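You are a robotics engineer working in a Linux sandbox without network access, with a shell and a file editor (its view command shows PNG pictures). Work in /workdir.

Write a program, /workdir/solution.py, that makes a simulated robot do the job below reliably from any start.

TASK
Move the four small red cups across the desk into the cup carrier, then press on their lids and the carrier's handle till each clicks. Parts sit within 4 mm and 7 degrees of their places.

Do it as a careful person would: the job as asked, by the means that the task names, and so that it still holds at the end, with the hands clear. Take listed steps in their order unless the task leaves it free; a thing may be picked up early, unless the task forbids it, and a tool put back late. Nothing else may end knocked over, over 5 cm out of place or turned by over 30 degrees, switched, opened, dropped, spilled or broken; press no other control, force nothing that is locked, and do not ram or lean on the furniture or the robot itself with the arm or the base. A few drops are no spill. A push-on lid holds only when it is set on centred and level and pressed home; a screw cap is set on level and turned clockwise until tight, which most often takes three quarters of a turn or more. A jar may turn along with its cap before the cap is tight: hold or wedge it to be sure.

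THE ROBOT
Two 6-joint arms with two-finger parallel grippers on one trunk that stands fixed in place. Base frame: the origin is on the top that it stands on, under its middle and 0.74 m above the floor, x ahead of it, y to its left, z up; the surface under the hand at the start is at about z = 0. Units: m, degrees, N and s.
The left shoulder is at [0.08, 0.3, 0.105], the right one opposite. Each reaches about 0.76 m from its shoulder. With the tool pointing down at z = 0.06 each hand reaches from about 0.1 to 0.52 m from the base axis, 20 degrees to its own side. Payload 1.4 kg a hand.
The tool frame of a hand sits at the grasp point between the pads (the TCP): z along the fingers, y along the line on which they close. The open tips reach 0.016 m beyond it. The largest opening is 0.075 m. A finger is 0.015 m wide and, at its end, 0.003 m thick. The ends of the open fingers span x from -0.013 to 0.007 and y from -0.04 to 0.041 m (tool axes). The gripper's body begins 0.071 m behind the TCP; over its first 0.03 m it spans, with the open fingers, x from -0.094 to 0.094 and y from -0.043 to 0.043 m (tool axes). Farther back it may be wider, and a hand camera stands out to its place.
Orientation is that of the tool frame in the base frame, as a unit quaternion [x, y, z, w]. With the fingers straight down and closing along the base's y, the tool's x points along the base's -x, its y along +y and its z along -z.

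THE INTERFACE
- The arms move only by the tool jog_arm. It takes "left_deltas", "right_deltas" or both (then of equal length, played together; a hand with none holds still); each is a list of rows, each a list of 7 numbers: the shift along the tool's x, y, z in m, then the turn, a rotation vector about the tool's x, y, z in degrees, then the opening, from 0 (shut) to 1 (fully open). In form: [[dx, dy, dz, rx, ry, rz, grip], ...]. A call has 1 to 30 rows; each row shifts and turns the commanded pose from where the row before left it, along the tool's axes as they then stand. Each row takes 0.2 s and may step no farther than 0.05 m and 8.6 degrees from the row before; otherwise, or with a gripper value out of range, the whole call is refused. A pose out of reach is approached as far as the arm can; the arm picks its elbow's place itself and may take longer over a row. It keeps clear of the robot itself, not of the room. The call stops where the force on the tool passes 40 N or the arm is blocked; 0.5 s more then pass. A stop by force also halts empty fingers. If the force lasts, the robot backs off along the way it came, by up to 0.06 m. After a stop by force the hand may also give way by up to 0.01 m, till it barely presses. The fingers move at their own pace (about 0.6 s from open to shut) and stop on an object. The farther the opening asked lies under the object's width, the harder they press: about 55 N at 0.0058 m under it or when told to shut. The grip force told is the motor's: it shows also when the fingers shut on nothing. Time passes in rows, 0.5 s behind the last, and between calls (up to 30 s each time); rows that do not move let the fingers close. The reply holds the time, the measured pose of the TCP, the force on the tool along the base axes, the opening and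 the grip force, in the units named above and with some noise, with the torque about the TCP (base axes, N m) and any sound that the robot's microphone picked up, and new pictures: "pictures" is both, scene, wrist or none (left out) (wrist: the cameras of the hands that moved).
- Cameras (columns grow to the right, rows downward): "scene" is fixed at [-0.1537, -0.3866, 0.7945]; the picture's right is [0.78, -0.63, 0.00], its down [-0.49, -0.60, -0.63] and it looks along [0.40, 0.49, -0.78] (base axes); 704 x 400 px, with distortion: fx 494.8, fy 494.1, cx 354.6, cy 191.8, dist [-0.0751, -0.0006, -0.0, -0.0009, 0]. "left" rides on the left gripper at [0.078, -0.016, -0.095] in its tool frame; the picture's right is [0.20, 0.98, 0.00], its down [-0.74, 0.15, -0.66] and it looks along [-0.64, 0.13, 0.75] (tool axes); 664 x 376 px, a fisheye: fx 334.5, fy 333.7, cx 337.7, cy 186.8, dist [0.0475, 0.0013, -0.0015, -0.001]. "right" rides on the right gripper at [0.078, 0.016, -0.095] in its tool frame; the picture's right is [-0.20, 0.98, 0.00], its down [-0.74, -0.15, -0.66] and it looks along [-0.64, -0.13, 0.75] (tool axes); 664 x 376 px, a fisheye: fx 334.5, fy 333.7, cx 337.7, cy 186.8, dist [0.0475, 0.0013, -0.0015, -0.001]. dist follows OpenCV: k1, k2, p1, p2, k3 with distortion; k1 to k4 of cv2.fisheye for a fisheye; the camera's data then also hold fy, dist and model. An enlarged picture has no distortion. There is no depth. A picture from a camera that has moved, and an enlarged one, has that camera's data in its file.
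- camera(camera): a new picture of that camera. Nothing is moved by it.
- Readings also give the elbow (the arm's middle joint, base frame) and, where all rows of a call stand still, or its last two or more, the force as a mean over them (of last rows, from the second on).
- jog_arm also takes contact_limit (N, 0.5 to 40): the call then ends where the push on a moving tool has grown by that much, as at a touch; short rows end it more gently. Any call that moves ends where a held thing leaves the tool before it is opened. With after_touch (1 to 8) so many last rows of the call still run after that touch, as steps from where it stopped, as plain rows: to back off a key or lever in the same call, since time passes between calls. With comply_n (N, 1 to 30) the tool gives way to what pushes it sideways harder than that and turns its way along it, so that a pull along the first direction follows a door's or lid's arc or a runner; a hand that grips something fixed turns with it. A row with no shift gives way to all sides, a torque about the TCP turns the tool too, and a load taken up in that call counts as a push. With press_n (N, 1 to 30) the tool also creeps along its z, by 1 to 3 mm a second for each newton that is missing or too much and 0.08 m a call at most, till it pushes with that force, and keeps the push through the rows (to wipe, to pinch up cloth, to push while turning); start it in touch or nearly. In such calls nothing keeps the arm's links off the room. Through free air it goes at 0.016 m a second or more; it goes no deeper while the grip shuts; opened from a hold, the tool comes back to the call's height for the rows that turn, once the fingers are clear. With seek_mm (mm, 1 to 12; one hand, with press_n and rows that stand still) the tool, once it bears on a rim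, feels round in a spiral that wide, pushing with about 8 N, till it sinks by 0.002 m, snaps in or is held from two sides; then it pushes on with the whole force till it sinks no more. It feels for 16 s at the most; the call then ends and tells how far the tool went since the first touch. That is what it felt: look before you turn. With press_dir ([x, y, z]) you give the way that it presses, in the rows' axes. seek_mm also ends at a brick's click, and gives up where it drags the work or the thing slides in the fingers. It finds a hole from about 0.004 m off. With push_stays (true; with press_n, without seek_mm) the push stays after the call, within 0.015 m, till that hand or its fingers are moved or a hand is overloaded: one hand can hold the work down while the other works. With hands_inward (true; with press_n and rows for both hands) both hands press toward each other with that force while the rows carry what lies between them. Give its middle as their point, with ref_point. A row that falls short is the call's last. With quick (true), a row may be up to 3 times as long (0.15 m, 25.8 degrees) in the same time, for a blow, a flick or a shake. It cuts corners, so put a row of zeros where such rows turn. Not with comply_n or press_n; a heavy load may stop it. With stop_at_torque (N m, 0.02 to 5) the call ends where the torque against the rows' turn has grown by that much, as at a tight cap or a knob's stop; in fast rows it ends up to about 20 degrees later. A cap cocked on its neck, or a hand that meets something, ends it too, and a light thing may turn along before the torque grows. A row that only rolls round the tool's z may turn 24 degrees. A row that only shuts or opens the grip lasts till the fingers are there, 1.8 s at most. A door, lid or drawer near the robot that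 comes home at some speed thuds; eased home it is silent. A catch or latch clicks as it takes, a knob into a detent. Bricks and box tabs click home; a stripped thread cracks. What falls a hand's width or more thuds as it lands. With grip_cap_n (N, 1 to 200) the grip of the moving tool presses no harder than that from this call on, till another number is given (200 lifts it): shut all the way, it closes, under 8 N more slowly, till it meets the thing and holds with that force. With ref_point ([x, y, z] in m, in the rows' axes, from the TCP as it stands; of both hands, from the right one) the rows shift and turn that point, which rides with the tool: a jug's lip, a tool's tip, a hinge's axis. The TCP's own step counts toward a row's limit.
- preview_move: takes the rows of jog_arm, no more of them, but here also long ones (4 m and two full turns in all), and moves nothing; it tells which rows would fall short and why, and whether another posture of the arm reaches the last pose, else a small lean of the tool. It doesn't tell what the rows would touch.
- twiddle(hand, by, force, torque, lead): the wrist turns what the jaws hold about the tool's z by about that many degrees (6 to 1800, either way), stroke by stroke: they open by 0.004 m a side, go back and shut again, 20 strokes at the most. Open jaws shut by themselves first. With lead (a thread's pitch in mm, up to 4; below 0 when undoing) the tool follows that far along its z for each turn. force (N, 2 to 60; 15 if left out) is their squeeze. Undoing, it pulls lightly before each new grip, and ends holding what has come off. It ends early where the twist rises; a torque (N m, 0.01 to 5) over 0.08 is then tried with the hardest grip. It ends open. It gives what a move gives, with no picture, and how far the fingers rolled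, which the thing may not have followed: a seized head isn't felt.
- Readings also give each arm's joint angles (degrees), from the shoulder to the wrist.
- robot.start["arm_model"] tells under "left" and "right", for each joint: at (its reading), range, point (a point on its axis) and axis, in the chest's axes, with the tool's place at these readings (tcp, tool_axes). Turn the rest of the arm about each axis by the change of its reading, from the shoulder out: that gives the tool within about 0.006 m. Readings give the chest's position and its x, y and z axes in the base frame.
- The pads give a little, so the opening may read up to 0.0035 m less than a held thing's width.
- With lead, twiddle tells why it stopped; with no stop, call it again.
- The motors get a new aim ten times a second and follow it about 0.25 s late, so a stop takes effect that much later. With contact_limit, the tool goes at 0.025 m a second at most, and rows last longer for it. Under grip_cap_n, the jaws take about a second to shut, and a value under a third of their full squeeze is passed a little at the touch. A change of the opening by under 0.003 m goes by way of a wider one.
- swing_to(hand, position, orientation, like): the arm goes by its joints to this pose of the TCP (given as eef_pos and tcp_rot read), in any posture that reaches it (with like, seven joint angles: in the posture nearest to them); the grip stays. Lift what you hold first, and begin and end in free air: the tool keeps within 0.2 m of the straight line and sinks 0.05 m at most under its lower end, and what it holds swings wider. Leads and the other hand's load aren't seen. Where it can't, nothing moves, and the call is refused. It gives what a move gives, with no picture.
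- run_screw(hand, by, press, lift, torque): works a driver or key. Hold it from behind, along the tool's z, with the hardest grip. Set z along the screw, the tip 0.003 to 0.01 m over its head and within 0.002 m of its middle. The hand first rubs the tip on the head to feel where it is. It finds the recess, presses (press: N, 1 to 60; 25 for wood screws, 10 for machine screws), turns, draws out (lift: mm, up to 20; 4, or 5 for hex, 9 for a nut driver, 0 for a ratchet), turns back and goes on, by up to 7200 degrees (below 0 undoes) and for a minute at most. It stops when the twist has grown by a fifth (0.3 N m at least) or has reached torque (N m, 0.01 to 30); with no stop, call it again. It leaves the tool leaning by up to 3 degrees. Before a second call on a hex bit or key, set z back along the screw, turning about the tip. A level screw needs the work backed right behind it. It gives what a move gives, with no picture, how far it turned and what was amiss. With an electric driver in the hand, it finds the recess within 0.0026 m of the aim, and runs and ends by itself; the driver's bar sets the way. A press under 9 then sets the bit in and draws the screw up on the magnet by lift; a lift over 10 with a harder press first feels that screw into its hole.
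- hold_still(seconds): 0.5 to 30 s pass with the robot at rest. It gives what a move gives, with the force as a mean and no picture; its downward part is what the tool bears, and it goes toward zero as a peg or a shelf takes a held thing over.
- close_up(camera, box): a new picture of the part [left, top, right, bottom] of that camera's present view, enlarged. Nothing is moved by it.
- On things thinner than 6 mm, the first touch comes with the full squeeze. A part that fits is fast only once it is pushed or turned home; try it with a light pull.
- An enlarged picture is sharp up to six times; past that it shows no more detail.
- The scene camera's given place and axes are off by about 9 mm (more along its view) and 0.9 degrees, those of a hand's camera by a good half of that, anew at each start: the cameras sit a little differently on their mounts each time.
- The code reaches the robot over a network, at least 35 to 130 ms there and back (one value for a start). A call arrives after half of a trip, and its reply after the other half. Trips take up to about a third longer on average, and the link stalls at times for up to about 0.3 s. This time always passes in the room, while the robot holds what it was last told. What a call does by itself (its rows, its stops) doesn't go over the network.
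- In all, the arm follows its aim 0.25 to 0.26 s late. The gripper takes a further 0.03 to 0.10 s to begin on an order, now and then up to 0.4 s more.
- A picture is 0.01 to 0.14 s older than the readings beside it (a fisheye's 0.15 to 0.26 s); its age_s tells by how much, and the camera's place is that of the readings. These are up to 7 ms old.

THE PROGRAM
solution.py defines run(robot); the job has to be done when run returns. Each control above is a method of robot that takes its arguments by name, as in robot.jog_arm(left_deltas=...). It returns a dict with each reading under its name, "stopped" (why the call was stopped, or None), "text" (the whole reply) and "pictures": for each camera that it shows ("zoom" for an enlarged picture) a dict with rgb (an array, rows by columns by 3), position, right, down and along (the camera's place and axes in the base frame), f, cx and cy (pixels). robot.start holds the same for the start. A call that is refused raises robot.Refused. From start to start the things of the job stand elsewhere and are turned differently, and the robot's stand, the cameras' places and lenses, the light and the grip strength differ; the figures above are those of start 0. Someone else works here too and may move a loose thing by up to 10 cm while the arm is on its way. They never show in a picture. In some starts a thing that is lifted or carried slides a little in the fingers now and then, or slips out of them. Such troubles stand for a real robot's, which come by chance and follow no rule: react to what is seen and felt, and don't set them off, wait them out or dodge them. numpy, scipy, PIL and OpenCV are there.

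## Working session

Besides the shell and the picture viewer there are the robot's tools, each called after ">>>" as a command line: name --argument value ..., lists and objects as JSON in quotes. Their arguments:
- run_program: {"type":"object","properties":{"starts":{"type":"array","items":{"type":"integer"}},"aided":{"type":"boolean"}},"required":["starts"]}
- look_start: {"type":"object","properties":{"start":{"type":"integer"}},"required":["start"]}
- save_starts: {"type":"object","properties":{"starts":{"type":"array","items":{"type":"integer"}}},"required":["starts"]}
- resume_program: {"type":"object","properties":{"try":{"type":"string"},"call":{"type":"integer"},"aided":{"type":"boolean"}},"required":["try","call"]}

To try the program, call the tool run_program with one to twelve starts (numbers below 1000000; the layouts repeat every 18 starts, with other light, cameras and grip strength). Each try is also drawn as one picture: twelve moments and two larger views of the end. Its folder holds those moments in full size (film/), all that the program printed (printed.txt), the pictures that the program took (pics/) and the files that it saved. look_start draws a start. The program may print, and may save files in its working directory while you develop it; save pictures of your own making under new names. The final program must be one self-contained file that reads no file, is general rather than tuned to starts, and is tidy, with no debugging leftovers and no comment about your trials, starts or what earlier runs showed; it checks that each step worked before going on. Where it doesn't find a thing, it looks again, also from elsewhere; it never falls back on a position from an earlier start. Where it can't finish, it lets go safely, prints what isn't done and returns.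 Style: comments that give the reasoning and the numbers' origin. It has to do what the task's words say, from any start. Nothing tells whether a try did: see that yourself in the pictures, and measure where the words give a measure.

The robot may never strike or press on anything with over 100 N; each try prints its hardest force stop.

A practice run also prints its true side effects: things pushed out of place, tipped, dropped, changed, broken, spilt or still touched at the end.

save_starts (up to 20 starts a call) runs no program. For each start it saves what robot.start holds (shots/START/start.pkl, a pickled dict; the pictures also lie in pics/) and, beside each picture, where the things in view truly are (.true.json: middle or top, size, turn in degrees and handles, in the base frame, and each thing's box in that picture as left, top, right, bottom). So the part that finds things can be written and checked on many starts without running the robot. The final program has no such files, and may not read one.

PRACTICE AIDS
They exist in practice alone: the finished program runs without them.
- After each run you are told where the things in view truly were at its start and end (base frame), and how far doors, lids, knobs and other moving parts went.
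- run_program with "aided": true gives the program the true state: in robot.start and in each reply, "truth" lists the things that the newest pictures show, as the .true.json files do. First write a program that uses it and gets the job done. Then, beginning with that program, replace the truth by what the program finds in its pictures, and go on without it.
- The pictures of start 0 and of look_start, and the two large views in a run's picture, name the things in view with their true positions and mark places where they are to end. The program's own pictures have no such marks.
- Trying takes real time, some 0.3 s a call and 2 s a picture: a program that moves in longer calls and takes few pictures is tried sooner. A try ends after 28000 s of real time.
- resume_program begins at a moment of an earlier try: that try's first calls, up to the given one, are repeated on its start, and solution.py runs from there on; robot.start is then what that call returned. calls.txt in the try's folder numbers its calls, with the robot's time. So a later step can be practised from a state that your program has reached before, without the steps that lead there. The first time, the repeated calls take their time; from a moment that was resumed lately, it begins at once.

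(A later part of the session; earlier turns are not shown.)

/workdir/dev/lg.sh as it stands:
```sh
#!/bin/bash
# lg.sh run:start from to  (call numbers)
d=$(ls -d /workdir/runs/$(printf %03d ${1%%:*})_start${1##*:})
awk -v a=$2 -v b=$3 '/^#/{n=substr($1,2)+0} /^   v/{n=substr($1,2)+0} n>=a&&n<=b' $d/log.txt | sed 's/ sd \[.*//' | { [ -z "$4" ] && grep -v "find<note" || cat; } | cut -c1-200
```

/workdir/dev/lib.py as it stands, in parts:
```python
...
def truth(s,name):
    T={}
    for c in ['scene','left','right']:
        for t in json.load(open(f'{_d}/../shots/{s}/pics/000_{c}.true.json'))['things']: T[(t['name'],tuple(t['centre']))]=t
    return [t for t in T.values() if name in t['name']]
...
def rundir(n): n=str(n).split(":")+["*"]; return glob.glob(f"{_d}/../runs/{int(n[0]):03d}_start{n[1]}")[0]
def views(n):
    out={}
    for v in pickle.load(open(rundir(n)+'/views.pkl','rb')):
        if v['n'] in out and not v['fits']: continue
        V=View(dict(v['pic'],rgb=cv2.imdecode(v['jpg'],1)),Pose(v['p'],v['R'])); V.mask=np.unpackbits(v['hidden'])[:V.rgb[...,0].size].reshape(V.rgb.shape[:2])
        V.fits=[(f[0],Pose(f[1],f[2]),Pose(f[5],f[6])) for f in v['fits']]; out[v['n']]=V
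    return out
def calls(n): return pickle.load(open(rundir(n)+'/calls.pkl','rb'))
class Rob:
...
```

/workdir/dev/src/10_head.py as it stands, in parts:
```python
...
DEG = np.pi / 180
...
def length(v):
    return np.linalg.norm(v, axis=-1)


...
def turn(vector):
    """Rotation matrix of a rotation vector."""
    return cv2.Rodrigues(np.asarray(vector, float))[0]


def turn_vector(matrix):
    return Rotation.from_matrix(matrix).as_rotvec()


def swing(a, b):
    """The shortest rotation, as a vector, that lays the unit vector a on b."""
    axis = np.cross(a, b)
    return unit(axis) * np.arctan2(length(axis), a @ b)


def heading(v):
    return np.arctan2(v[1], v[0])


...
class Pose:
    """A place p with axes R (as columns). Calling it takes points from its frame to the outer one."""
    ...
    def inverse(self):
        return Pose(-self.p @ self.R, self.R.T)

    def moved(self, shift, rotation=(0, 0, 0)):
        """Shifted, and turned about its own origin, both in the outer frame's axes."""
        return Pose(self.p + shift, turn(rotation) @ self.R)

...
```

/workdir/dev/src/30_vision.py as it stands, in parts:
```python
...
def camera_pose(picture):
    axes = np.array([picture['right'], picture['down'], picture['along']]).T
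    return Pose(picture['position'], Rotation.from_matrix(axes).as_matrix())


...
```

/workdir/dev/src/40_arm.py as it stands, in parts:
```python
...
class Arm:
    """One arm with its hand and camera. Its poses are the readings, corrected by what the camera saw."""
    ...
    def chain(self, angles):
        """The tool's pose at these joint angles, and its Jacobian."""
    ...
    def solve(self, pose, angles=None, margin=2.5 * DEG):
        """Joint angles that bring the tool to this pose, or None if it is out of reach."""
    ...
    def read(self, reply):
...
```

View /workdir/dev/a.png

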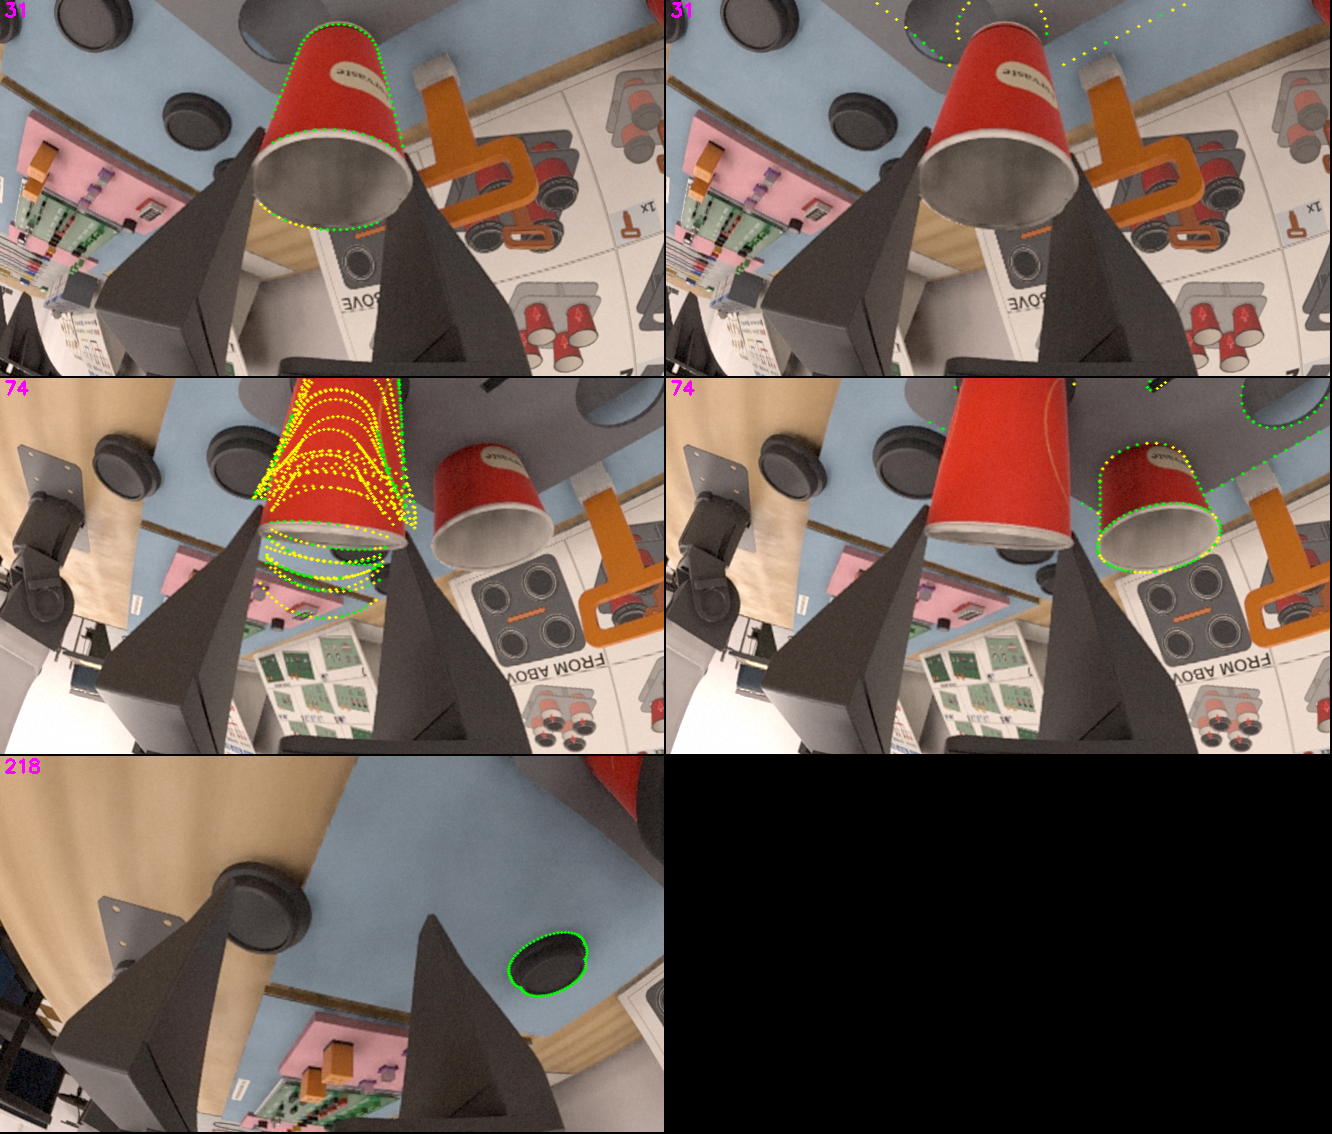

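```bash
cd /workdir/dev; ./lg.sh 19:0 18 65 | awk '!/inspect<take/ || ++n%8==5' | sed 's/ gap [0-9.]* [0-9]*N//' | cut -c1-160;  python3 show.py 19:0 1 2 12 14 62 69
```

```text
#18 47.2 l move<go n7 [185.4,224.8,149.7] F [3.1,0.4,3.8]  err [-0.3,-1.4,2.7] rot [-0.1,0.1,0.9]
#20 55.3 l move<go n15 [179.9,225.8,129.7] F [2.9,-0.2,3.3]  err [-1.0,0.1,-1.7] rot [-0.3,0.1,-0.1]
   v21 follow<take cup [189.0,224.4,13.5] d [3.3,-1.2,1.4] tilt [-0.6,-1.0] yaw 0.0 sup 0.94/0.78 seen 0.92
#22 56.8 l move<settle n4 [183.2,225.4,114.0] F [0.8,-3.3,3.1]  err [-0.5,-0.4,1.2] rot [-0.1,-0.1,-0.1]
   v23 follow<take cup [187.1,225.2,13.7] d [-1.9,0.8,0.1] tilt [-0.5,-0.7] yaw 0.0 sup 0.88/0.67 seen 0.96
#24 58.7 l move<settle n6 [182.8,227.0,87.1] F [0.1,-2.9,3.5]  err [0.6,0.5,1.4] rot [0.1,-0.4,-0.0]
   v25 follow<take cup [186.4,225.2,13.3] d [-0.7,-0.0,-0.3] tilt [-0.5,-0.5] yaw -0.0 sup 0.83/0.56 seen 0.96
#26 61.4 l fingers<take n3 [183.2,228.2,86.8] F [0.1,-2.5,2.8] grip_cap_n=6 
#27 62.3 l take<fetch n2 [183.2,228.2,86.8] F [1.0,-3.1,3.5] 
#28 63.9 l move<take n5 [182.7,228.7,111.5] F [-3.3,1.8,-4.1]  err [-0.3,0.7,-3.3] rot [0.3,0.4,-0.2]
   v29 inspect<take held0.950 [186.8,227.3,37.0] d [0.8,-0.3,-0.3] tilt [-1.2,0.0] yaw -0.9 sup 0.86/0.51 seen 0.71
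#30 68.3 l move<go n16 [331.8,7.4,146.6] F [-6.0,7.5,-4.4]  err [2.8,3.4,1.2] rot [0.2,-0.3,0.9]
   v31 inspect<align held0.935 [336.1,6.2,73.6] d [-0.2,-0.0,0.4] tilt [-0.1,-0.3] yaw -46.2 sup 0.91/0.55 seen 0.72
   v31 track<align carrier [289.6,44.6,9.2] d [2.2,1.3,-0.8] tilt [-0.0,0.1] yaw 93.5 sup 0.25/0.18 seen 0.15
!! the carrier is not where it was align<put
#32 69.9 l recover<persist n4 [331.5,7.5,146.6] F [-5.4,6.9,-4.8] 
#33 71.2 l move<recover n4 [331.7,7.8,167.9] F [-5.4,6.9,-4.8]  err [-0.1,0.3,1.4] rot [-0.2,-0.2,-0.2]
#34 73.6 l move<go n9 [253.1,80.4,187.9] F [5.8,-5.1,4.4]  err [-0.2,0.1,-1.5] rot [0.3,0.5,-0.0]
   v35 track<review carrier [274.4,32.0,14.4] d [-12.9,-11.3,4.4] tilt [-0.5,-0.2] yaw 93.1 sup 0.97/0.67 seen 0.41
#36 76.4 l move<go n10 [315.2,-7.8,151.2] F [6.1,-6.8,3.5]  err [-1.3,-1.2,0.9] rot [0.3,0.2,0.1]
   v37 inspect<align held0.935 [319.0,-9.3,78.3] d [0.1,0.3,0.3] tilt [-0.5,-0.5] yaw -49.4 sup 0.91/0.59 seen 0.73
   v37 track<align carrier [269.8,25.5,18.8] d [-4.6,-6.5,4.4] tilt [-0.8,-0.4] yaw 93.2 sup 1.00/0.76 seen 0.15
#38 78.0 l move<settle n4 [312.5,-12.7,137.5] F [6.2,-6.8,3.3]  err [0.8,0.1,-0.2] rot [-0.2,-0.2,0.2] off [-0.2,-1.1,41.3]
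   v39 track<align carrier [268.1,25.3,18.0] d [-1.8,-0.3,-0.8] tilt [-1.1,-0.5] yaw 93.4 sup 1.00/0.82 seen 0.17
#40 79.5 l nudge<settle n4 [310.2,-12.7,135.8] F [4.1,-4.5,1.9]  e 4.1 4.2 went [0.3,-0.2,0.6,-0.1,0.0,0.2]
   v41 track<align carrier [267.4,25.9,17.4] d [-0.7,0.6,-0.6] tilt [-1.1,-0.3] yaw 93.2 sup 1.00/0.78 seen 0.19
#42 81.0 l nudge<settle n4 [309.9,-12.7,135.8] F [5.7,-6.4,3.0]  e 2.1 2.3 went [0.1,-0.2,0.2,-0.0,-0.1,0.1]
#43 82.4 l nudge<settle n4 [308.6,-11.9,133.3] F [5.8,-5.9,3.8]  e 1.2 1.4 went [0.1,-0.0,0.5,-0.1,-0.0,0.0]
   v44 track<align carrier [267.7,26.3,17.3] d [0.3,0.4,-0.1] tilt [-1.2,-0.2] yaw 93.0 sup 1.00/0.82 seen 0.21
#45 84.1 l move<enter n5 [309.8,-11.8,123.2] F [5.0,-7.0,3.4]  err [-1.2,-0.9,1.0] rot [-0.0,0.1,-0.1] off [-0.9,1.4,28.4]
#46 85.9 l move<lower n6 [309.8,-11.6,101.2] F [4.6,-7.3,2.0]  err [-1.6,-0.5,3.8] rot [-0.1,0.2,-0.3] off [-0.7,1.8,6.8]
   v47 inspect<lower held0.935 [313.1,-16.0,29.3] d [1.1,-0.9,0.9] tilt [-2.4,-1.4] yaw -49.9 sup 0.63/0.43 seen 0.72
   v47 inspect<lower held0.935 [329.5,-37.8,31.6] d [-1.6,-0.0,-4.6] tilt [-21.8,-18.0] yaw -49.9 sup 0.15/0.10 seen 0.80
   v47 inspect<lower held0.935 [321.7,-29.9,29.0] d [-4.8,2.5,-4.1] tilt [-15.3,-10.0] yaw -49.8 sup 0.24/0.15 seen 0.78
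   v47 inspect<lower held0.935 [317.4,-25.0,35.5] d [-4.3,1.8,4.7] tilt [-9.8,-5.8] yaw -49.9 sup 0.47/0.24 seen 0.68
   v47 inspect<lower held0.935 [315.0,-19.6,27.9] d [-2.0,1.4,-1.3] tilt [-3.8,-1.8] yaw -49.9 sup 0.53/0.33 seen 0.71
   v47 inspect<lower held0.935 [313.1,-16.0,29.3] d [1.1,-0.9,0.9] tilt [-2.4,-1.4] yaw -49.9 sup 0.63/0.43 seen 0.72
   v47 inspect<lower held0.935 [308.7,-11.6,22.3] d [1.7,-2.3,-6.1] tilt [2.9,4.1] yaw -49.8 sup 0.31/0.17 seen 0.75
   v47 inspect<lower held0.935 [301.9,-0.9,25.3] d [-0.2,2.5,-3.9] tilt [6.9,7.4] yaw -49.8 sup 0.20/0.11 seen 0.69
   v47 inspect<lower held0.935 [296.7,5.6,25.7] d [-0.6,3.2,-5.2] tilt [10.2,10.9] yaw -49.8 sup 0.16/0.10 seen 0.69
   v47 inspect<lower held0.935 [294.8,7.3,35.8] d [2.2,-0.6,2.6] tilt [16.1,15.0] yaw -49.7 sup 0.07/0.05 seen 0.58
   v47 track<lower carrier [268.2,26.4,17.2] d [0.5,0.1,-0.1] tilt [-1.2,-0.3] yaw 93.4 sup 0.93/0.66 seen 0.25
#48 87.9 l fingers<let_go n3 [310.1,-11.8,98.4] F [4.9,-7.3,1.7] 
#49 89.5 l move<let_go n5 [310.1,-11.4,134.9] F [-5.9,5.6,-3.4]  err [-0.1,0.2,-2.1] rot [-0.1,-0.1,-0.0]
#50 90.8 l fingers<let_go n3 [309.7,-11.2,134.9] F [-4.6,3.4,-3.0] 
   v51 track<put carrier [267.6,26.4,16.4] d [-0.6,-0.0,-0.7] tilt [-1.0,-0.2] yaw 93.0 sup 0.89/0.63 seen 0.44
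   v51 sits<put cup [312.7,-14.6,20.8] d [-0.2,-0.3,-0.0] tilt [-1.2,0.0] yaw 93.0 sup 0.75/0.57 seen 0.88
#52 95.9 l move<go n20 [223.6,333.9,146.2] F [3.5,-0.6,2.0]  err [-2.9,-0.6,-1.3] rot [-0.2,0.1,-0.8]
#54 100.7 l move<go n9 [237.4,346.8,131.7] F [3.4,-0.6,2.6]  err [1.1,-0.6,1.4] rot [-0.4,0.0,1.0]
   v55 follow<take cup [244.5,349.0,12.4] d [4.2,1.0,1.5] tilt [0.1,-0.3] yaw -0.0 sup 0.93/0.81 seen 0.91
#56 102.4 l move<settle n5 [239.9,349.0,110.9] F [4.3,-0.8,3.4]  err [0.1,0.6,-0.9] rot [0.1,-0.2,-0.0]
   v57 follow<take cup [243.4,348.4,12.6] d [-1.1,-0.5,0.2] tilt [0.1,-0.2] yaw -0.0 sup 0.90/0.74 seen 0.97
#58 104.1 l move<settle n5 [238.6,346.0,86.3] F [0.7,3.4,3.0]  err [-0.5,-1.0,1.5] rot [0.1,-0.5,0.4]
   v59 follow<take cup [243.1,347.8,12.4] d [-0.3,-0.7,-0.2] tilt [0.0,-0.1] yaw -0.0 sup 0.82/0.62 seen 0.96
#60 106.6 l fingers<take n3 [238.7,346.2,86.0] F [-1.2,1.4,2.8] grip_cap_n=6 
#61 107.5 l take<fetch n2 [238.8,346.2,86.0] F [-0.7,1.7,3.3] 
#62 109.1 l move<take n5 [238.0,345.5,112.0] F [-3.1,0.7,-4.4]  err [-0.7,-0.7,-2.0] rot [-0.2,0.6,-0.1]
   v63 inspect<take held0.950 [240.7,347.0,37.8] d [-0.8,-0.1,-0.4] tilt [-0.1,0.8] yaw 15.1 sup 0.88/0.66 seen 0.72
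#64 115.3 l move<go n25 [224.9,-12.0,151.8] F [-3.1,6.7,-4.8]  err [-0.0,3.6,-1.3] rot [0.7,-0.3,-0.1]
   v65 inspect<align held0.950 [226.5,-13.2,74.3] d [-1.2,1.3,-3.5] tilt [0.6,1.2] yaw -62.8 sup 0.47/0.34 seen 0.74
   v65 inspect<align held0.950 [240.4,-39.9,82.8] d [-1.2,1.4,-2.7] tilt [-21.8,-10.8] yaw -62.7 sup 0.23/0.11 seen 0.78
   v65 inspect<align held0.950 [233.0,-31.0,75.6] d [-5.2,3.9,-6.8] tilt [-13.9,-4.8] yaw -62.8 sup 0.36/0.19 seen 0.78
   v65 inspect<align held0.950 [231.2,-23.9,77.8] d [-3.6,4.4,-2.2] tilt [-10.8,-4.5] yaw -62.8 sup 0.39/0.21 seen 0.78
   v65 inspect<align held0.950 [228.9,-17.8,73.7] d [-2.4,3.7,-4.8] tilt [-5.8,-2.2] yaw -62.8 sup 0.35/0.19 seen 0.79
   v65 inspect<align held0.950 [228.0,-15.7,63.3] d [0.3,-1.2,-14.4] tilt [-0.3,0.9] yaw -62.8 sup 0.75/0.42 seen 0.84
   v65 inspect<align held0.950 [224.7,-7.4,76.5] d [0.6,0.1,-1.4] tilt [6.3,2.8] yaw -62.9 sup 0.41/0.27 seen 0.72
   v65 inspect<align held0.950 [224.1,-5.6,77.2] d [3.5,-5.0,-1.5] tilt [11.1,4.5] yaw -63.0 sup 0.44/0.24 seen 0.71
   v65 inspect<align held0.950 [221.9,-1.2,80.7] d [4.7,-7.4,0.2] tilt [19.7,9.9] yaw -63.1 sup 0.26/0.15 seen 0.73
   v65 inspect<align held0.950 [215.8,13.4,82.6] d [2.1,0.6,-0.4] tilt [21.6,11.9] yaw -63.1 sup 0.10/0.05 seen 0.59
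   v65 track<align carrier [264.0,30.6,16.2] d [-3.7,4.3,-0.3] tilt [-0.8,-0.0] yaw 93.2 sup 0.86/0.61 seen 0.50
```

View /workdir/dev/a.png

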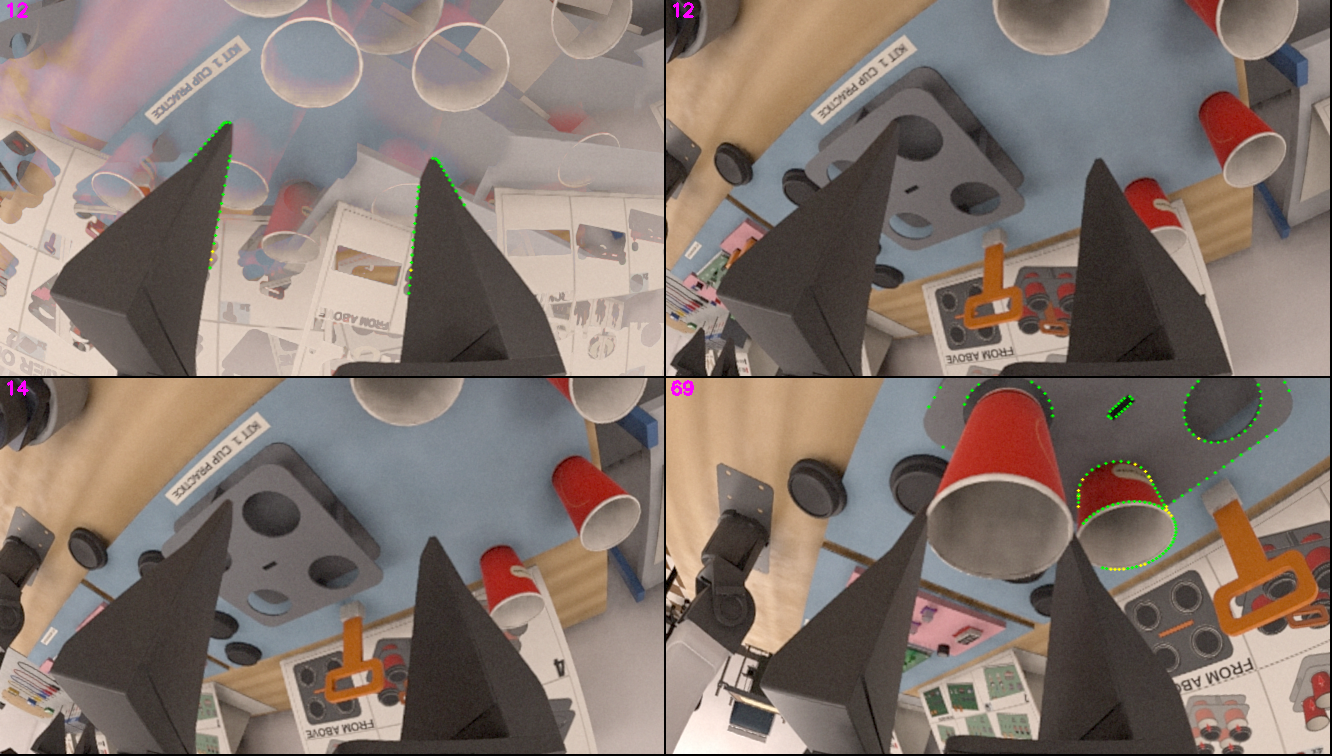

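```bash
cd /workdir/dev; cat > t17.py <<'E'
from lib import *
from scipy.optimize import least_squares
import sys
def load(run,side='left'):
    s=int(run.split(':')[1]); st,C=calls(run); A=Arm(Rob(run),side); D=pickle.load(open(rundir(run)+'/views.pkl','rb'))
    h=np.array(truth(s%18,'carrier handle')[0]['centre']); car=np.array([round((h[0]-0.14-0.025)/0.05)*0.05+0.025,h[1],0.01])
    T={'Cup':[np.array(t['centre'])*(1,1,0)+(0,0,0.01) for t in truth(s%18,'red cup')],'Lid':[np.array(t['centre'])-(0,0,0.008) for t in truth(s%18,'black lid')],'Carrier':[car]}
    pics=[(i,c) for i,c in enumerate(C,1) if c[0]=='camera' and c[1]['camera']==side]
    obs=[];mount=None;given=None
    A.given=None
    for v in D:
        if v['pic'].get('model')!='fisheye': continue
        n=v['n']
        if C[n-1][1].get('camera')!=side: continue
        rep=[c[2] for c in C[:n] if c[0]=='jog_arm'][-1]; A.read(rep)
        for f in v['fits']:
            if f[0]=='Fingers': given=Pose(v['p'],v['R']); mount=Pose(f[1],f[2]).inverse()@given
        if mount is None: continue
        reading=camera_pose(v['pic'])@given.inverse()
        q=A.solve(reading,A.angles,-9*DEG)
        if q is None: continue
        cam=Pose(v['p'],v['R'])
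        for f in v['fits']:
            if f[0] in T and len(f[4])>40 and f[4].mean()>0.72 and f[1][2]<0.035:
                t=min(T[f[0]],key=lambda t:length(t-f[1]))
                if length(t-f[1])<0.04: obs.append((n,f[0],q,mount@cam.inverse()@Pose(f[1],f[2]),t))
    return A,obs
def fit(A,obs,mode):
    def tool(x,q):
        if mode=='bend':
            t,J=A.chain(q); return t.moved(x[6:9],J[3:,3:]@x[3:6])
        if mode=='wrist':
            return A.chain(q+np.r_[0,0,0,x[3:6]])[0].moved(x[6:9])
        if mode=='joints':
            return A.chain(q+x[:6])[0].moved(x[6:9]*0)
        if mode=='j+base':
            return A.chain(q+x[:6])[0].moved(x[6:9])
        if mode=='j+b+tool':
            return A.chain(q+x[:6])[0].moved(x[6:9])@Pose(x[9:12])
        if mode=='toolrot':
            return A.chain(q)[0].moved(x[6:9])@Pose(x[9:12],turn(x[3:6]))
    def res(x,raw=False):
        r=[]
        for n,k,q,rel,t in obs:
            p=tool(x,q)@rel; r+=list((p.p-t)*1e3)
            e=turn_vector(p.R); 
            if k=='Carrier': r+=list(swing(Z,p.R[:,2])[:2]/DEG*3)+[((heading(p.R[:,0])/DEG+45)%90-45)*3]
            else: r+=[0,0,0]
        return np.array(r).reshape(-1,6) if raw else np.r_[r,x[:6]/(3*DEG),x[6:]/0.01]
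    x=least_squares(res,np.zeros(12),loss='soft_l1',f_scale=2,x_scale=0.01).x; r=res(x,True)
    print('  %-9s'%mode,'q',x[:6]/DEG,'base',x[6:9]*1e3,'tool',x[9:]*1e3,'rms',np.sqrt((r**2).mean(0)),'max',np.abs(r[:,:3]).max().round(1))
if __name__=='__main__':
  for run in sys.argv[1:]:
    A,obs=load(run); obs=obs[::max(1,len(obs)//50)]; print(run,len(obs))
    for m in ('bend','toolrot','joints','j+base','j+b+tool'): fit(A,obs,m)
E
python3 t17.py 19:0 19:8 19:16 19:33 17:10
```

```text
19:0 78
  bend      q [ 0.   0.   0.   4.9 -0.4 -3.3] base [ 3.7 10.9 -3.3] tool [0. 0. 0.] rms [4.7 9.1 4.8 0.5 0.7 0.6] max 32.1
  toolrot   q [0.  0.  0.  0.5 4.1 3.2] base [17.1  1.7 -6. ] tool [17.6 -1.7 -7.9] rms [6.  7.2 6.7 1.4 0.4 0.6] max 53.7
  joints    q [-1.9  2.  -1.3  3.4 -0.8 -4.6] base [0. 0. 0.] tool [0. 0. 0.] rms [4.  7.5 2.5 1.5 0.6 0.8] max 23.5
  j+base    q [-0.1  0.7  0.2  4.  -0.6 -3.2] base [16.3 -0.3  1.8] tool [0. 0. 0.] rms [1.9 2.8 2.7 0.6 1.2 0.5] max 11.9
  j+b+tool  q [-0.1  1.2 -0.7  4.1 -0.4 -3.2] base [16.9  0.1 -3.3] tool [ 3.6 -2.6 -4.2] rms [1.7 3.  2.1 0.8 0.6 0.5] max 17.6
19:8 91
  bend      q [ 0.   0.   0.  -3.   1.2  3.6] base [-7.3 -3.6  3.4] tool [0. 0. 0.] rms [3.4 2.8 1.5 0.9 0.4 0.3] max 8.1
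  toolrot   q [ 0.   0.   0.  -1.2 -2.8 -3.6] base [-8.9  3.2  4.4] tool [-5.9 -5.1  1.8] rms [2.2 3.5 2.2 0.7 0.4 0.4] max 14.0
  joints    q [ 1.4 -1.2  0.  -0.5  1.3  4.9] base [0. 0. 0.] tool [0. 0. 0.] rms [2.6 3.6 4.2 0.4 1.6 0.5] max 9.6
  j+base    q [ 0.7 -0.1 -0.5 -1.8  1.2  4.2] base [-11.2   3.8   1.5] tool [0. 0. 0.] rms [1.7 2.2 1.8 0.5 0.8 0.4] max 8.1
  j+b+tool  q [ 0.6  0.2 -1.  -1.9  1.4  4.1] base [-9.2  3.3 -2.9] tool [ 4.9 -1.6 -4.2] rms [1.7 1.7 1.4 0.7 0.4 0.4] max 7.9
19:16 98
  bend      q [ 0.   0.   0.  -2.6  2.3 -1.3] base [-2.7  0.8  4.2] tool [0. 0. 0.] rms [2.  1.9 1.6 0.7 0.4 0.5] max 6.9
  toolrot   q [ 0.   0.   0.  -2.1 -2.5  1.4] base [-3.3 -1.   1.2] tool [-1.1  2.6 -3. ] rms [1.8 4.1 1.5 2.5 0.9 0.5] max 18.9
  joints    q [ 1.  -2.   0.7 -0.8  2.1 -0.3] base [0. 0. 0.] tool [0. 0. 0.] rms [2.9 1.9 3.  0.6 1.1 0.5] max 7.4
  j+base    q [ 0.6 -1.2  1.7 -2.6  2.  -0.7] base [-5.8 -1.2  6.6] tool [0. 0. 0.] rms [1.2 1.8 2.1 0.6 0.9 0.5] max 5.8
  j+b+tool  q [ 0.6 -0.7  1.2 -2.8  2.1 -0.8] base [-4.9 -1.2 11.5] tool [ 5.2 -0.7  3.8] rms [1.2 1.3 1.6 0.6 0.7 0.5] max 4.7
19:33 53
  bend      q [ 0.   0.   0.  -2.6  0.1  1.2] base [-4.7 -0.7  3.1] tool [0. 0. 0.] rms [2.4 1.8 1.5 1.  0.4 0.3] max 6.7
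  toolrot   q [ 0.   0.   0.  -0.3 -2.3 -1.1] base [-4.7  2.8 -6. ] tool [-4.3 -4.  -8.6] rms [2.8 1.9 1.8 0.7 1.2 0.3] max 12.0
  joints    q [ 0.8 -1.4  0.6 -0.8  0.6  1.8] base [0. 0. 0.] tool [0. 0. 0.] rms [2.6 2.8 4.2 0.9 1.2 0.4] max 8.7
  j+base    q [ 0.2  0.   0.6 -2.4 -0.1  1.4] base [-8.6  4.   6. ] tool [0. 0. 0.] rms [1.1 2.2 2.  0.6 1.2 0.4] max 9.0
  j+b+tool  q [ 0.1  0.3  0.2 -2.7  0.   1.2] base [-6.4  3.8  6.4] tool [ 5.9 -1.9 -0.5] rms [1.  2.  1.4 0.7 0.7 0.3] max 7.0
17:10 74
  bend      q [ 0.   0.   0.   0.8 -2.9 -1. ] base [-2.1  1.3  0.1] tool [0. 0. 0.] rms [2.3 4.8 3.4 0.9 1.1 0.6] max 15.8
  toolrot   q [0.  0.  0.  2.6 0.5 1. ] base [ 5.7 -0.6 -4.6] tool [ 7.2 -4.  -6.8] rms [2.3 2.6 3.  1.  0.5 0.4] max 12.6
  joints    q [-1.1  0.7 -0.9  1.3 -3.  -1.9] base [0. 0. 0.] tool [0. 0. 0.] rms [2.1 2.6 2.5 0.5 1.4 0.3] max 12.0
  j+base    q [-0.9  0.8  0.2  0.4 -3.2 -1.7] base [1.4 1.8 5.2] tool [0. 0. 0.] rms [1.6 2.3 2.3 0.4 1.8 0.3] max 11.7
  j+b+tool  q [-1.4  1.2 -0.8  0.4 -2.8 -2.2] base [2.  1.6 0.8] tool [ 5.2 -5.1 -3. ] rms [1.6 2.  2.  0.6 0.7 0.3] max 11.4
```

```bash
cd /workdir/dev; ./lg.sh 19:16 64 66 all | cut -c1-150; ./lg.sh 19:33 65 67 all| cut -c1-150;  ./lg.sh 19:8 14 17 all| cut -c1-150; ./lg.sh 19:8 156 163 | cut -c1-170 | head -12; python3 - <<'E'
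import cv2,glob,numpy as np
def pic(run,n):
    f=sorted(glob.glob(f'/workdir/runs/{run}/pics/*.png')); return f
print(pic('019_start16',0)[:6])
from lib import *
ims=[]
for run,n in (('19:16',65),('19:33',66),('19:8',15),('19:8',17),('19:8',158),('19:8',163)):
    D=[v for v in pickle.load(open(rundir(run)+'/views.pkl','rb')) if v['n']==n]
    im=cv2.imdecode(D[0]['jpg'],1)[...,::-1] if D else np.zeros((376,664,3),np.uint8)
    im=(255*(im/255.)**0.65).astype(np.uint8).copy(); cv2.putText(im,f'{run} {n}',(4,16),0,0.6,(255,0,255),2); ims.append(im)
cv2.imwrite('a.png',np.vstack([np.hstack(ims[i:i+2]) for i in range(0,6,2)]))
E
```

```text
#64 109.2 l move<go n9 [344.4,379.2,142.5] F [-7.0,-3.2,-4.0] gap 74.9 0N  err [-0.5,1.1,0.7] rot [0.6,-0.3,-0.4]
   v65 find<note cup [339.8,409.8,10.5] d [-0.2,1.8,0.5] tilt [0.6,0.2] yaw -0.0 sup 0.91/0.75 seen 1.00
   v65 find<note cup [400.1,480.6,10.9] d [4.1,0.6,0.9] tilt [1.1,-0.5] yaw -0.0 sup 0.68/0.55 seen 0.73
   v65 find<note handle [419.9,243.8,9.6] d [-0.1,-0.2,-0.4] tilt [0.4,-0.1] yaw 91.6 sup 0.96/0.60 seen 1.00
!! a cup is not where it was fetch<work
#66 113.2 l recover<persist n4 [344.6,379.3,142.3] F [-6.2,-1.9,-5.0] gap 74.9 0N 
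#65 107.8 l move<go n13 [364.0,384.5,143.9] F [-5.1,-2.7,-4.4] gap 74.8 0N  err [-2.2,1.0,1.6] rot [-0.3,-0.1,0.2]
   v66 find<note cup [435.9,289.5,8.5] d [-0.1,-2.5,-1.5] tilt [0.8,0.3] yaw 0.0 sup 0.86/0.70 seen 1.00
!! a cup is not where it was fetch<work
#67 110.4 l recover<persist n4 [364.0,384.5,144.1] F [-5.6,-2.6,-4.1] gap 74.8 0N 
#14 36.1 l move<go n6 [168.5,212.5,144.7] F [0.3,-0.2,2.0] gap 75.0 0N  err [0.1,-1.3,0.3] rot [0.4,-0.3,-0.1]
   v15 find<note cup [261.8,320.6,11.8] d [-2.2,0.6,1.8] tilt [-0.3,-0.2] yaw 0.0 sup 0.94/0.77 seen 1.00
   v15 find<note cup [434.5,283.4,12.5] d [-5.5,-0.6,2.5] tilt [-0.2,-0.5] yaw 0.0 sup 0.99/0.79 seen 0.68
   v15 find<note cup [167.9,210.6,11.6] d [-0.1,-1.4,1.6] tilt [-0.1,-0.2] yaw 0.0 sup 0.89/0.72 seen 1.00
   v15 find<note cup [377.8,200.5,10.2] d [1.8,0.5,0.2] tilt [-0.5,-0.0] yaw 0.0 sup 0.87/0.72 seen 0.31
   v15 find<note lid [156.2,-155.6,10.5] d [0.2,-3.6,0.5] tilt [0.3,-0.2] yaw -0.0 sup 1.00/0.87 seen 1.00
   v15 find<note lid [435.4,-57.5,9.4] d [-0.6,-1.5,-0.6] tilt [-0.4,1.8] yaw -0.0 sup 0.86/0.65 seen 1.00
   v15 find<note handle [413.0,30.7,14.0] d [-11.0,6.7,4.0] tilt [-0.5,-0.7] yaw 86.3 sup 0.95/0.66 seen 1.00
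   v15 find<note cup [167.9,210.6,11.6] d [1.7,2.9,-1.1] tilt [-0.1,-0.2] yaw 0.0 sup 0.89/0.73 seen 1.00
#16 45.0 l move<go n15 [161.2,209.8,128.8] F [2.9,0.0,2.9] gap 75.0 0N  err [-2.3,-1.5,1.4] rot [-0.3,0.4,-0.1]
   v17 follow<take cup [177.1,212.5,13.7] d [9.2,1.9,2.1] tilt [-0.3,0.4] yaw -0.0 sup 0.08/0.05 seen 1.00
!! a cup is not where it was follow<take
   v156 follow<take lid [349.2,-92.0,11.0] d [-0.0,0.3,-0.4] tilt [-0.1,-0.3] yaw 0.0 sup 1.00/0.88 seen 1.00
#157 253.7 l move<settle n4 [348.7,-91.2,33.5] F [-0.7,-0.9,3.1] gap 75.0 0N  err [0.8,-0.8,0.9] rot [-0.2,-0.2,0.1]
   v158 follow<take lid [349.2,-92.1,11.2] d [0.1,-0.1,0.3] tilt [-0.2,-0.2] yaw 0.0 sup 0.98/0.81 seen 1.00
#159 255.5 l move<take n5 [347.9,-90.6,27.2] F [4.6,-8.1,9.0] gap 75.0 0N  err [0.9,0.5,5.8] rot [0.1,-0.2,0.1]
#160 257.5 l fingers<take n3 [348.8,-89.1,26.7] F [1.0,-2.9,6.1] gap 59.6 28N grip_cap_n=30 
#161 258.4 l take<fetch n2 [348.8,-89.1,26.7] F [1.7,-2.9,6.8] gap 59.6 28N 
#162 260.0 l move<take n5 [348.3,-87.4,51.0] F [-8.5,9.6,-3.6] gap 59.6 27N  err [-0.8,1.3,-3.4] rot [0.5,0.4,-0.0]
   v163 inspect<take held1.000 [351.5,-88.5,38.1] d [2.6,0.4,3.1] tilt [-2.4,-0.3] yaw -24.6 sup 0.30/0.16 seen 0.70
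   v163 inspect<take held1.000 [353.5,-88.4,39.8] d [-2.7,3.7,2.5] tilt [-10.6,-22.0] yaw -24.1 sup 0.42/0.21 seen 0.70
   v163 inspect<take held1.000 [353.4,-88.5,40.3] d [-1.1,2.8,3.8] tilt [-6.4,-16.6] yaw -24.2 sup 0.37/0.17 seen 0.66
   v163 inspect<take held1.000 [353.2,-93.4,37.5] d [0.5,-2.9,1.8] tilt [-4.8,-9.3] yaw -24.2 sup 0.36/0.19 seen 0.72
   v163 inspect<take held1.000 [353.1,-93.1,38.6] d [2.3,-3.4,3.3] tilt [-4.3,-4.0] yaw -24.5 sup 0.41/0.25 seen 0.68
['/workdir/runs/019_start16/pics/000_left.png', '/workdir/runs/019_start16/pics/000_right.png', '/workdir/runs/019_start16/pics/000_scene.png', '/workdir/runs/019_start16/pics/007_left.png', '/workdir/runs/019_start16/pics/011_left.png', '/workdir/runs/019_start16/pics/014_left.png']
```

View /workdir/dev/a.png

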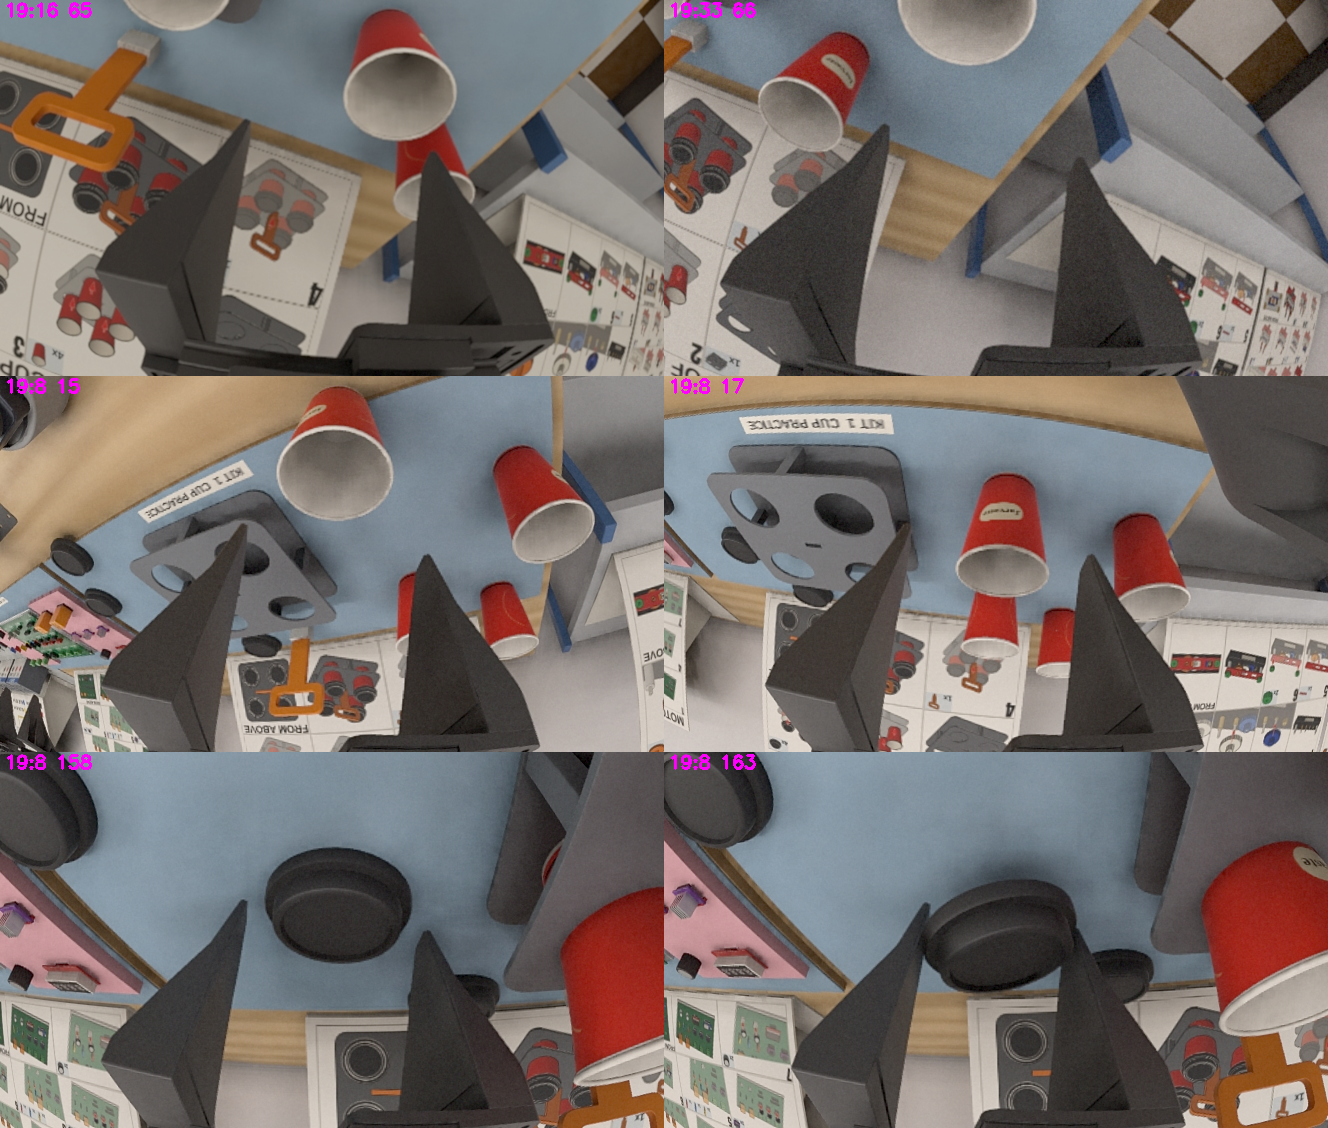

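```bash
cd /workdir/dev; cat > lids.py <<'E'
import sys,glob,re
for r in sys.argv[1:]:
  for d in sorted(glob.glob('/workdir/runs/%03d_*'%int(r))):
    L=open(d+'/log.txt').read().split('\n')
    for i,l in enumerate(L):
        if 'grip_cap_n=30' in l:
            f=[x for x in L[:i] if 'follow<' in x][-1]; ins=[x for x in L[i:i+14] if 'inspect<' in x]
            g=lambda s,k:re.search(k+r' (\[[^\]]*\])',s).group(1)
            print(d[14:],l.split()[0],l.split()[2],'touch F',g(L[i-1],'F'),'err',g(L[i-1],'err'),'rot',g(L[i-1],'rot'),'| shut',re.search(r'gap \S+ \S+',l).group(0),'| before',g(f,'tilt'),'after',*( (g(ins[0],'tilt'),g(ins[0],' d'),re.search(r'sup \S+',ins[0]).group(0)) if ins else ()))
E
python3 lids.py 17 19; python3 show.py 19:8 1 2 163:220,80,450,260r 169:220,80,450,260r; ./lg.sh 19:8 163 190 | grep -v "inspect<" | cut -c1-170 | head -40
```

```text
017_start10 #153 r touch F [1.5,-0.2,6.2] err [0.4,0.2,3.0] rot [0.1,0.3,-0.1] | shut gap 61.4 30N | before [-1.0,0.4] after [-0.9,0.3] [-0.1,-0.7,0.5] sup 1.00/0.79
017_start10 #193 l touch F [-0.7,1.1,2.6] err [-0.5,-0.1,2.3] rot [-0.0,0.0,-0.3] | shut gap 60.5 30N | before [-0.9,-0.0] after [-0.7,-1.0] [-0.7,1.1,1.1] sup 0.84/0.67
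017_start10 #225 l touch F [-6.5,8.4,0.5] err [1.7,2.1,1.0] rot [0.2,-0.4,0.1] | shut gap 61.4 30N | before [-0.7,-0.8] after [-2.2,0.7] [0.6,2.8,-0.2] sup 1.00/0.77
017_start10 #266 l touch F [-3.3,14.4,-1.9] err [0.1,-0.1,1.5] rot [-0.5,0.1,0.0] | shut gap 61.1 30N | before [0.0,0.8] after [-1.3,1.2] [0.1,0.0,0.5] sup 0.93/0.72
017_start13 #134 l touch F [0.4,1.7,3.2] err [-0.6,-0.6,1.9] rot [-0.2,-0.2,0.0] | shut gap 60.4 27N | before [-0.9,-0.2] after [-0.3,1.0] [0.2,-1.2,0.9] sup 0.71/0.38
019_start0 #169 r touch F [-0.1,-0.4,7.7] err [1.1,-0.6,7.2] rot [0.1,-0.4,-0.0] | shut gap 60.0 27N | before [-0.8,0.3] after [-0.9,0.0] [-0.5,-1.1,1.5] sup 0.98/0.86
019_start0 #200 l touch F [5.3,-6.7,6.8] err [-0.9,0.2,5.7] rot [-0.2,-0.3,-0.3] | shut gap 61.0 27N | before [-0.3,-0.0] after [1.3,-0.2] [-1.1,0.2,1.0] sup 0.75/0.51
019_start16 #134 l touch F [-0.6,-0.9,6.7] err [1.6,-1.6,6.6] rot [-0.2,-0.5,-0.0] | shut gap 61.2 31N | before [-0.3,0.2] after [-0.8,0.1] [0.1,0.9,-0.1] sup 0.90/0.71
019_start16 #163 l touch F [3.2,-1.7,9.1] err [-0.6,0.5,6.4] rot [0.1,0.1,0.1] | shut gap 61.2 31N | before [-0.2,-0.0] after [0.8,-0.0] [-0.9,1.0,0.9] sup 0.85/0.71
019_start16 #189 l touch F [0.0,3.2,10.2] err [0.4,0.5,6.9] rot [0.0,-0.1,-0.3] | shut gap 61.2 31N | before [-1.0,0.9] after [-0.6,0.6] [0.6,0.5,0.5] sup 1.00/0.89
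019_start16 #213 l touch F [6.0,-3.8,8.5] err [-1.3,-0.5,5.7] rot [-0.1,0.2,-0.1] | shut gap 61.2 31N | before [-0.2,-0.1] after [-0.2,1.0] [-2.1,1.3,-0.3] sup 0.98/0.81
019_start33 #131 l touch F [1.2,0.2,4.4] err [-0.3,0.1,0.9] rot [0.2,-0.1,0.0] | shut gap 60.9 28N | before [-0.9,-12.3] after [-1.3,-13.2] [0.3,0.3,1.5] sup 0.80/0.50
019_start33 #157 l touch F [3.2,-2.1,7.5] err [0.0,0.1,5.5] rot [0.1,-0.3,-0.1] | shut gap 61.5 28N | before [-0.2,-0.1] after [-0.4,1.0] [-0.8,0.8,0.4] sup 0.98/0.74
019_start33 #183 l touch F [0.7,-3.9,6.6] err [-0.7,0.4,5.6] rot [-0.0,-0.3,0.0] | shut gap 60.3 26N | before [-0.7,0.1] after [-2.1,3.3] [-1.1,1.4,3.8] sup 0.72/0.60
019_start33 #211 l touch F [-1.5,3.6,2.8] err [0.8,-0.4,5.9] rot [-0.3,-0.3,0.2] | shut gap 61.5 27N | before [1.0,0.6] after [-0.6,-0.1] [-0.3,1.1,-0.0] sup 0.95/0.77
019_start8 #136 l touch F [1.2,-3.8,6.6] err [-1.1,-0.1,5.4] rot [-0.2,-0.1,-0.1] | shut gap 61.3 26N | before [-0.8,-0.2] after [0.8,-0.6] [-0.6,-0.6,-0.5] sup 0.77/0.58
019_start8 #160 l touch F [4.6,-8.1,9.0] err [0.9,0.5,5.8] rot [0.1,-0.2,0.1] | shut gap 59.6 28N | before [-0.2,-0.2] after [-2.4,-0.3] [2.6,0.4,3.1] sup 0.30/0.16
#164 262.2 l recover<persist n4 [348.3,-87.1,51.0] F [-6.9,8.9,-1.2] gap 59.6 28N 
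#165 265.1 l move<recover n11 [349.1,-87.1,136.2] F [0.3,-0.1,-4.2] gap 59.6 28N  err [0.7,-0.4,1.0] rot [-7.4,-5.5,0.0]
#166 268.5 l move<go n14 [247.3,89.5,185.4] F [3.2,-5.4,4.1] gap 59.6 28N  err [0.4,-1.1,-0.5] rot [-0.0,-0.6,0.3]
   v167 track<review carrier [280.4,49.0,11.2] d [0.5,-3.7,1.9] tilt [-0.4,0.4] yaw 86.0 sup 0.84/0.53 seen 0.59
#168 270.6 l move<go n6 [238.0,96.8,138.7] F [2.9,-5.2,3.5] gap 59.6 28N  err [-2.7,0.7,2.2] rot [0.0,0.0,-0.2] off [-1.6,3.0,38.2]
#170 272.6 l recover<persist n4 [238.4,96.5,138.7] F [3.1,-4.6,3.5] gap 59.6 28N 
#171 274.0 l move<recover n4 [237.5,97.0,157.0] F [-3.3,4.4,-4.3] gap 59.6 28N  err [-0.6,0.6,-1.6] rot [-0.0,0.0,-0.0]
#172 277.9 l move<go n16 [345.8,-93.1,60.9] F [-7.2,11.6,-4.4] gap 59.6 27N  err [-1.2,-2.0,-1.0] rot [0.3,0.5,0.0]
#173 279.3 l move<settle n4 [349.4,-90.9,50.3] F [8.3,-12.6,3.1] gap 59.6 27N  err [0.4,-1.2,1.1] rot [-0.6,-0.2,-0.0]
#174 280.7 l nudge<settle n4 [348.6,-89.5,48.8] F [7.2,-13.0,2.8] gap 59.6 28N  e 1.4 1.5 went [-0.0,-0.1,0.6,-0.1,0.0,0.0]
#175 282.5 l move<put_back n6 [348.3,-88.9,27.5] F [0.3,-1.6,4.7] gap 59.6 27N  err [-0.5,1.0,3.4] rot [-0.1,-0.0,0.0]
#176 283.4 l move<put_back n2 [348.5,-89.0,27.6] F [-2.9,2.6,1.7] gap 59.6 28N  err [0.2,-0.3,0.3] rot [-0.1,-0.0,-0.0]
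#177 284.8 l fingers<let_go n3 [349.4,-90.9,27.7] F [-3.1,0.9,0.9] gap 72.5 0N 
#178 288.5 l move<let_go n15 [350.7,-89.0,177.1] F [-0.4,0.9,-4.2] gap 72.5 0N  err [1.1,1.4,0.9] rot [-12.1,-9.1,0.2]
#179 289.7 l fingers<let_go n3 [350.5,-88.7,177.2] F [0.1,0.4,-3.9] gap 72.5 0N 
#180 290.9 l fingers<let_go n3 [350.6,-88.7,177.4] F [-0.3,0.2,-3.5] gap 72.5 0N 
#181 291.9 l move<let_go n2 [350.6,-88.7,177.6] F [-0.8,0.1,-4.2] gap 72.5 0N  err [-0.0,0.0,0.2] rot [-0.0,-0.0,0.0]
#182 293.0 l fingers<let_go n3 [350.7,-88.5,177.8] F [-0.5,0.3,-3.4] gap 72.5 0N 
#184 297.6 l move<go n12 [247.1,86.0,186.1] F [2.8,-4.7,3.6] gap 72.5 0N  err [-0.5,-1.1,0.2] rot [0.0,-0.6,-0.2]
   v185 track<review carrier [280.4,49.9,10.3] d [0.0,0.8,-0.9] tilt [-0.3,0.4] yaw 85.9 sup 0.85/0.50 seen 0.92
   v185 sits<review lid [327.6,89.4,82.8] d [0.5,-0.7,-0.4] tilt [-0.1,0.3] yaw 85.9 sup 0.92/0.73 seen 0.96
   v185 sits<review cup [320.6,4.3,14.2] d [0.3,0.5,0.6] tilt [-0.1,-0.2] yaw 85.9 sup 0.66/0.50 seen 1.00
   v185 sits<review cup [234.8,9.8,14.2] d [0.5,-0.2,-0.1] tilt [-0.3,0.2] yaw 85.9 sup 0.67/0.55 seen 0.97
   v185 sits<review cup [240.6,96.5,13.6] d [0.0,0.5,-0.2] tilt [0.1,0.4] yaw 85.9 sup 0.77/0.70 seen 0.63
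#186 301.8 l move<go n8 [197.1,184.3,177.2] F [-0.1,-3.5,5.0] gap 72.5 0N  err [-0.9,-0.3,1.3] rot [0.0,0.1,-0.4]
   v188 glance<look_for carrier [289.9,34.9,25.4] d [9.5,-14.9,15.2] tilt [-0.2,-0.4] yaw 89.5 sup 0.86/0.52 seen 1.00
#189 310.7 l move<go n13 [238.4,301.1,173.6] F [-4.1,-1.6,-4.8] gap 72.5 0N  err [-1.7,0.3,-2.2] rot [0.2,0.3,1.2]
```

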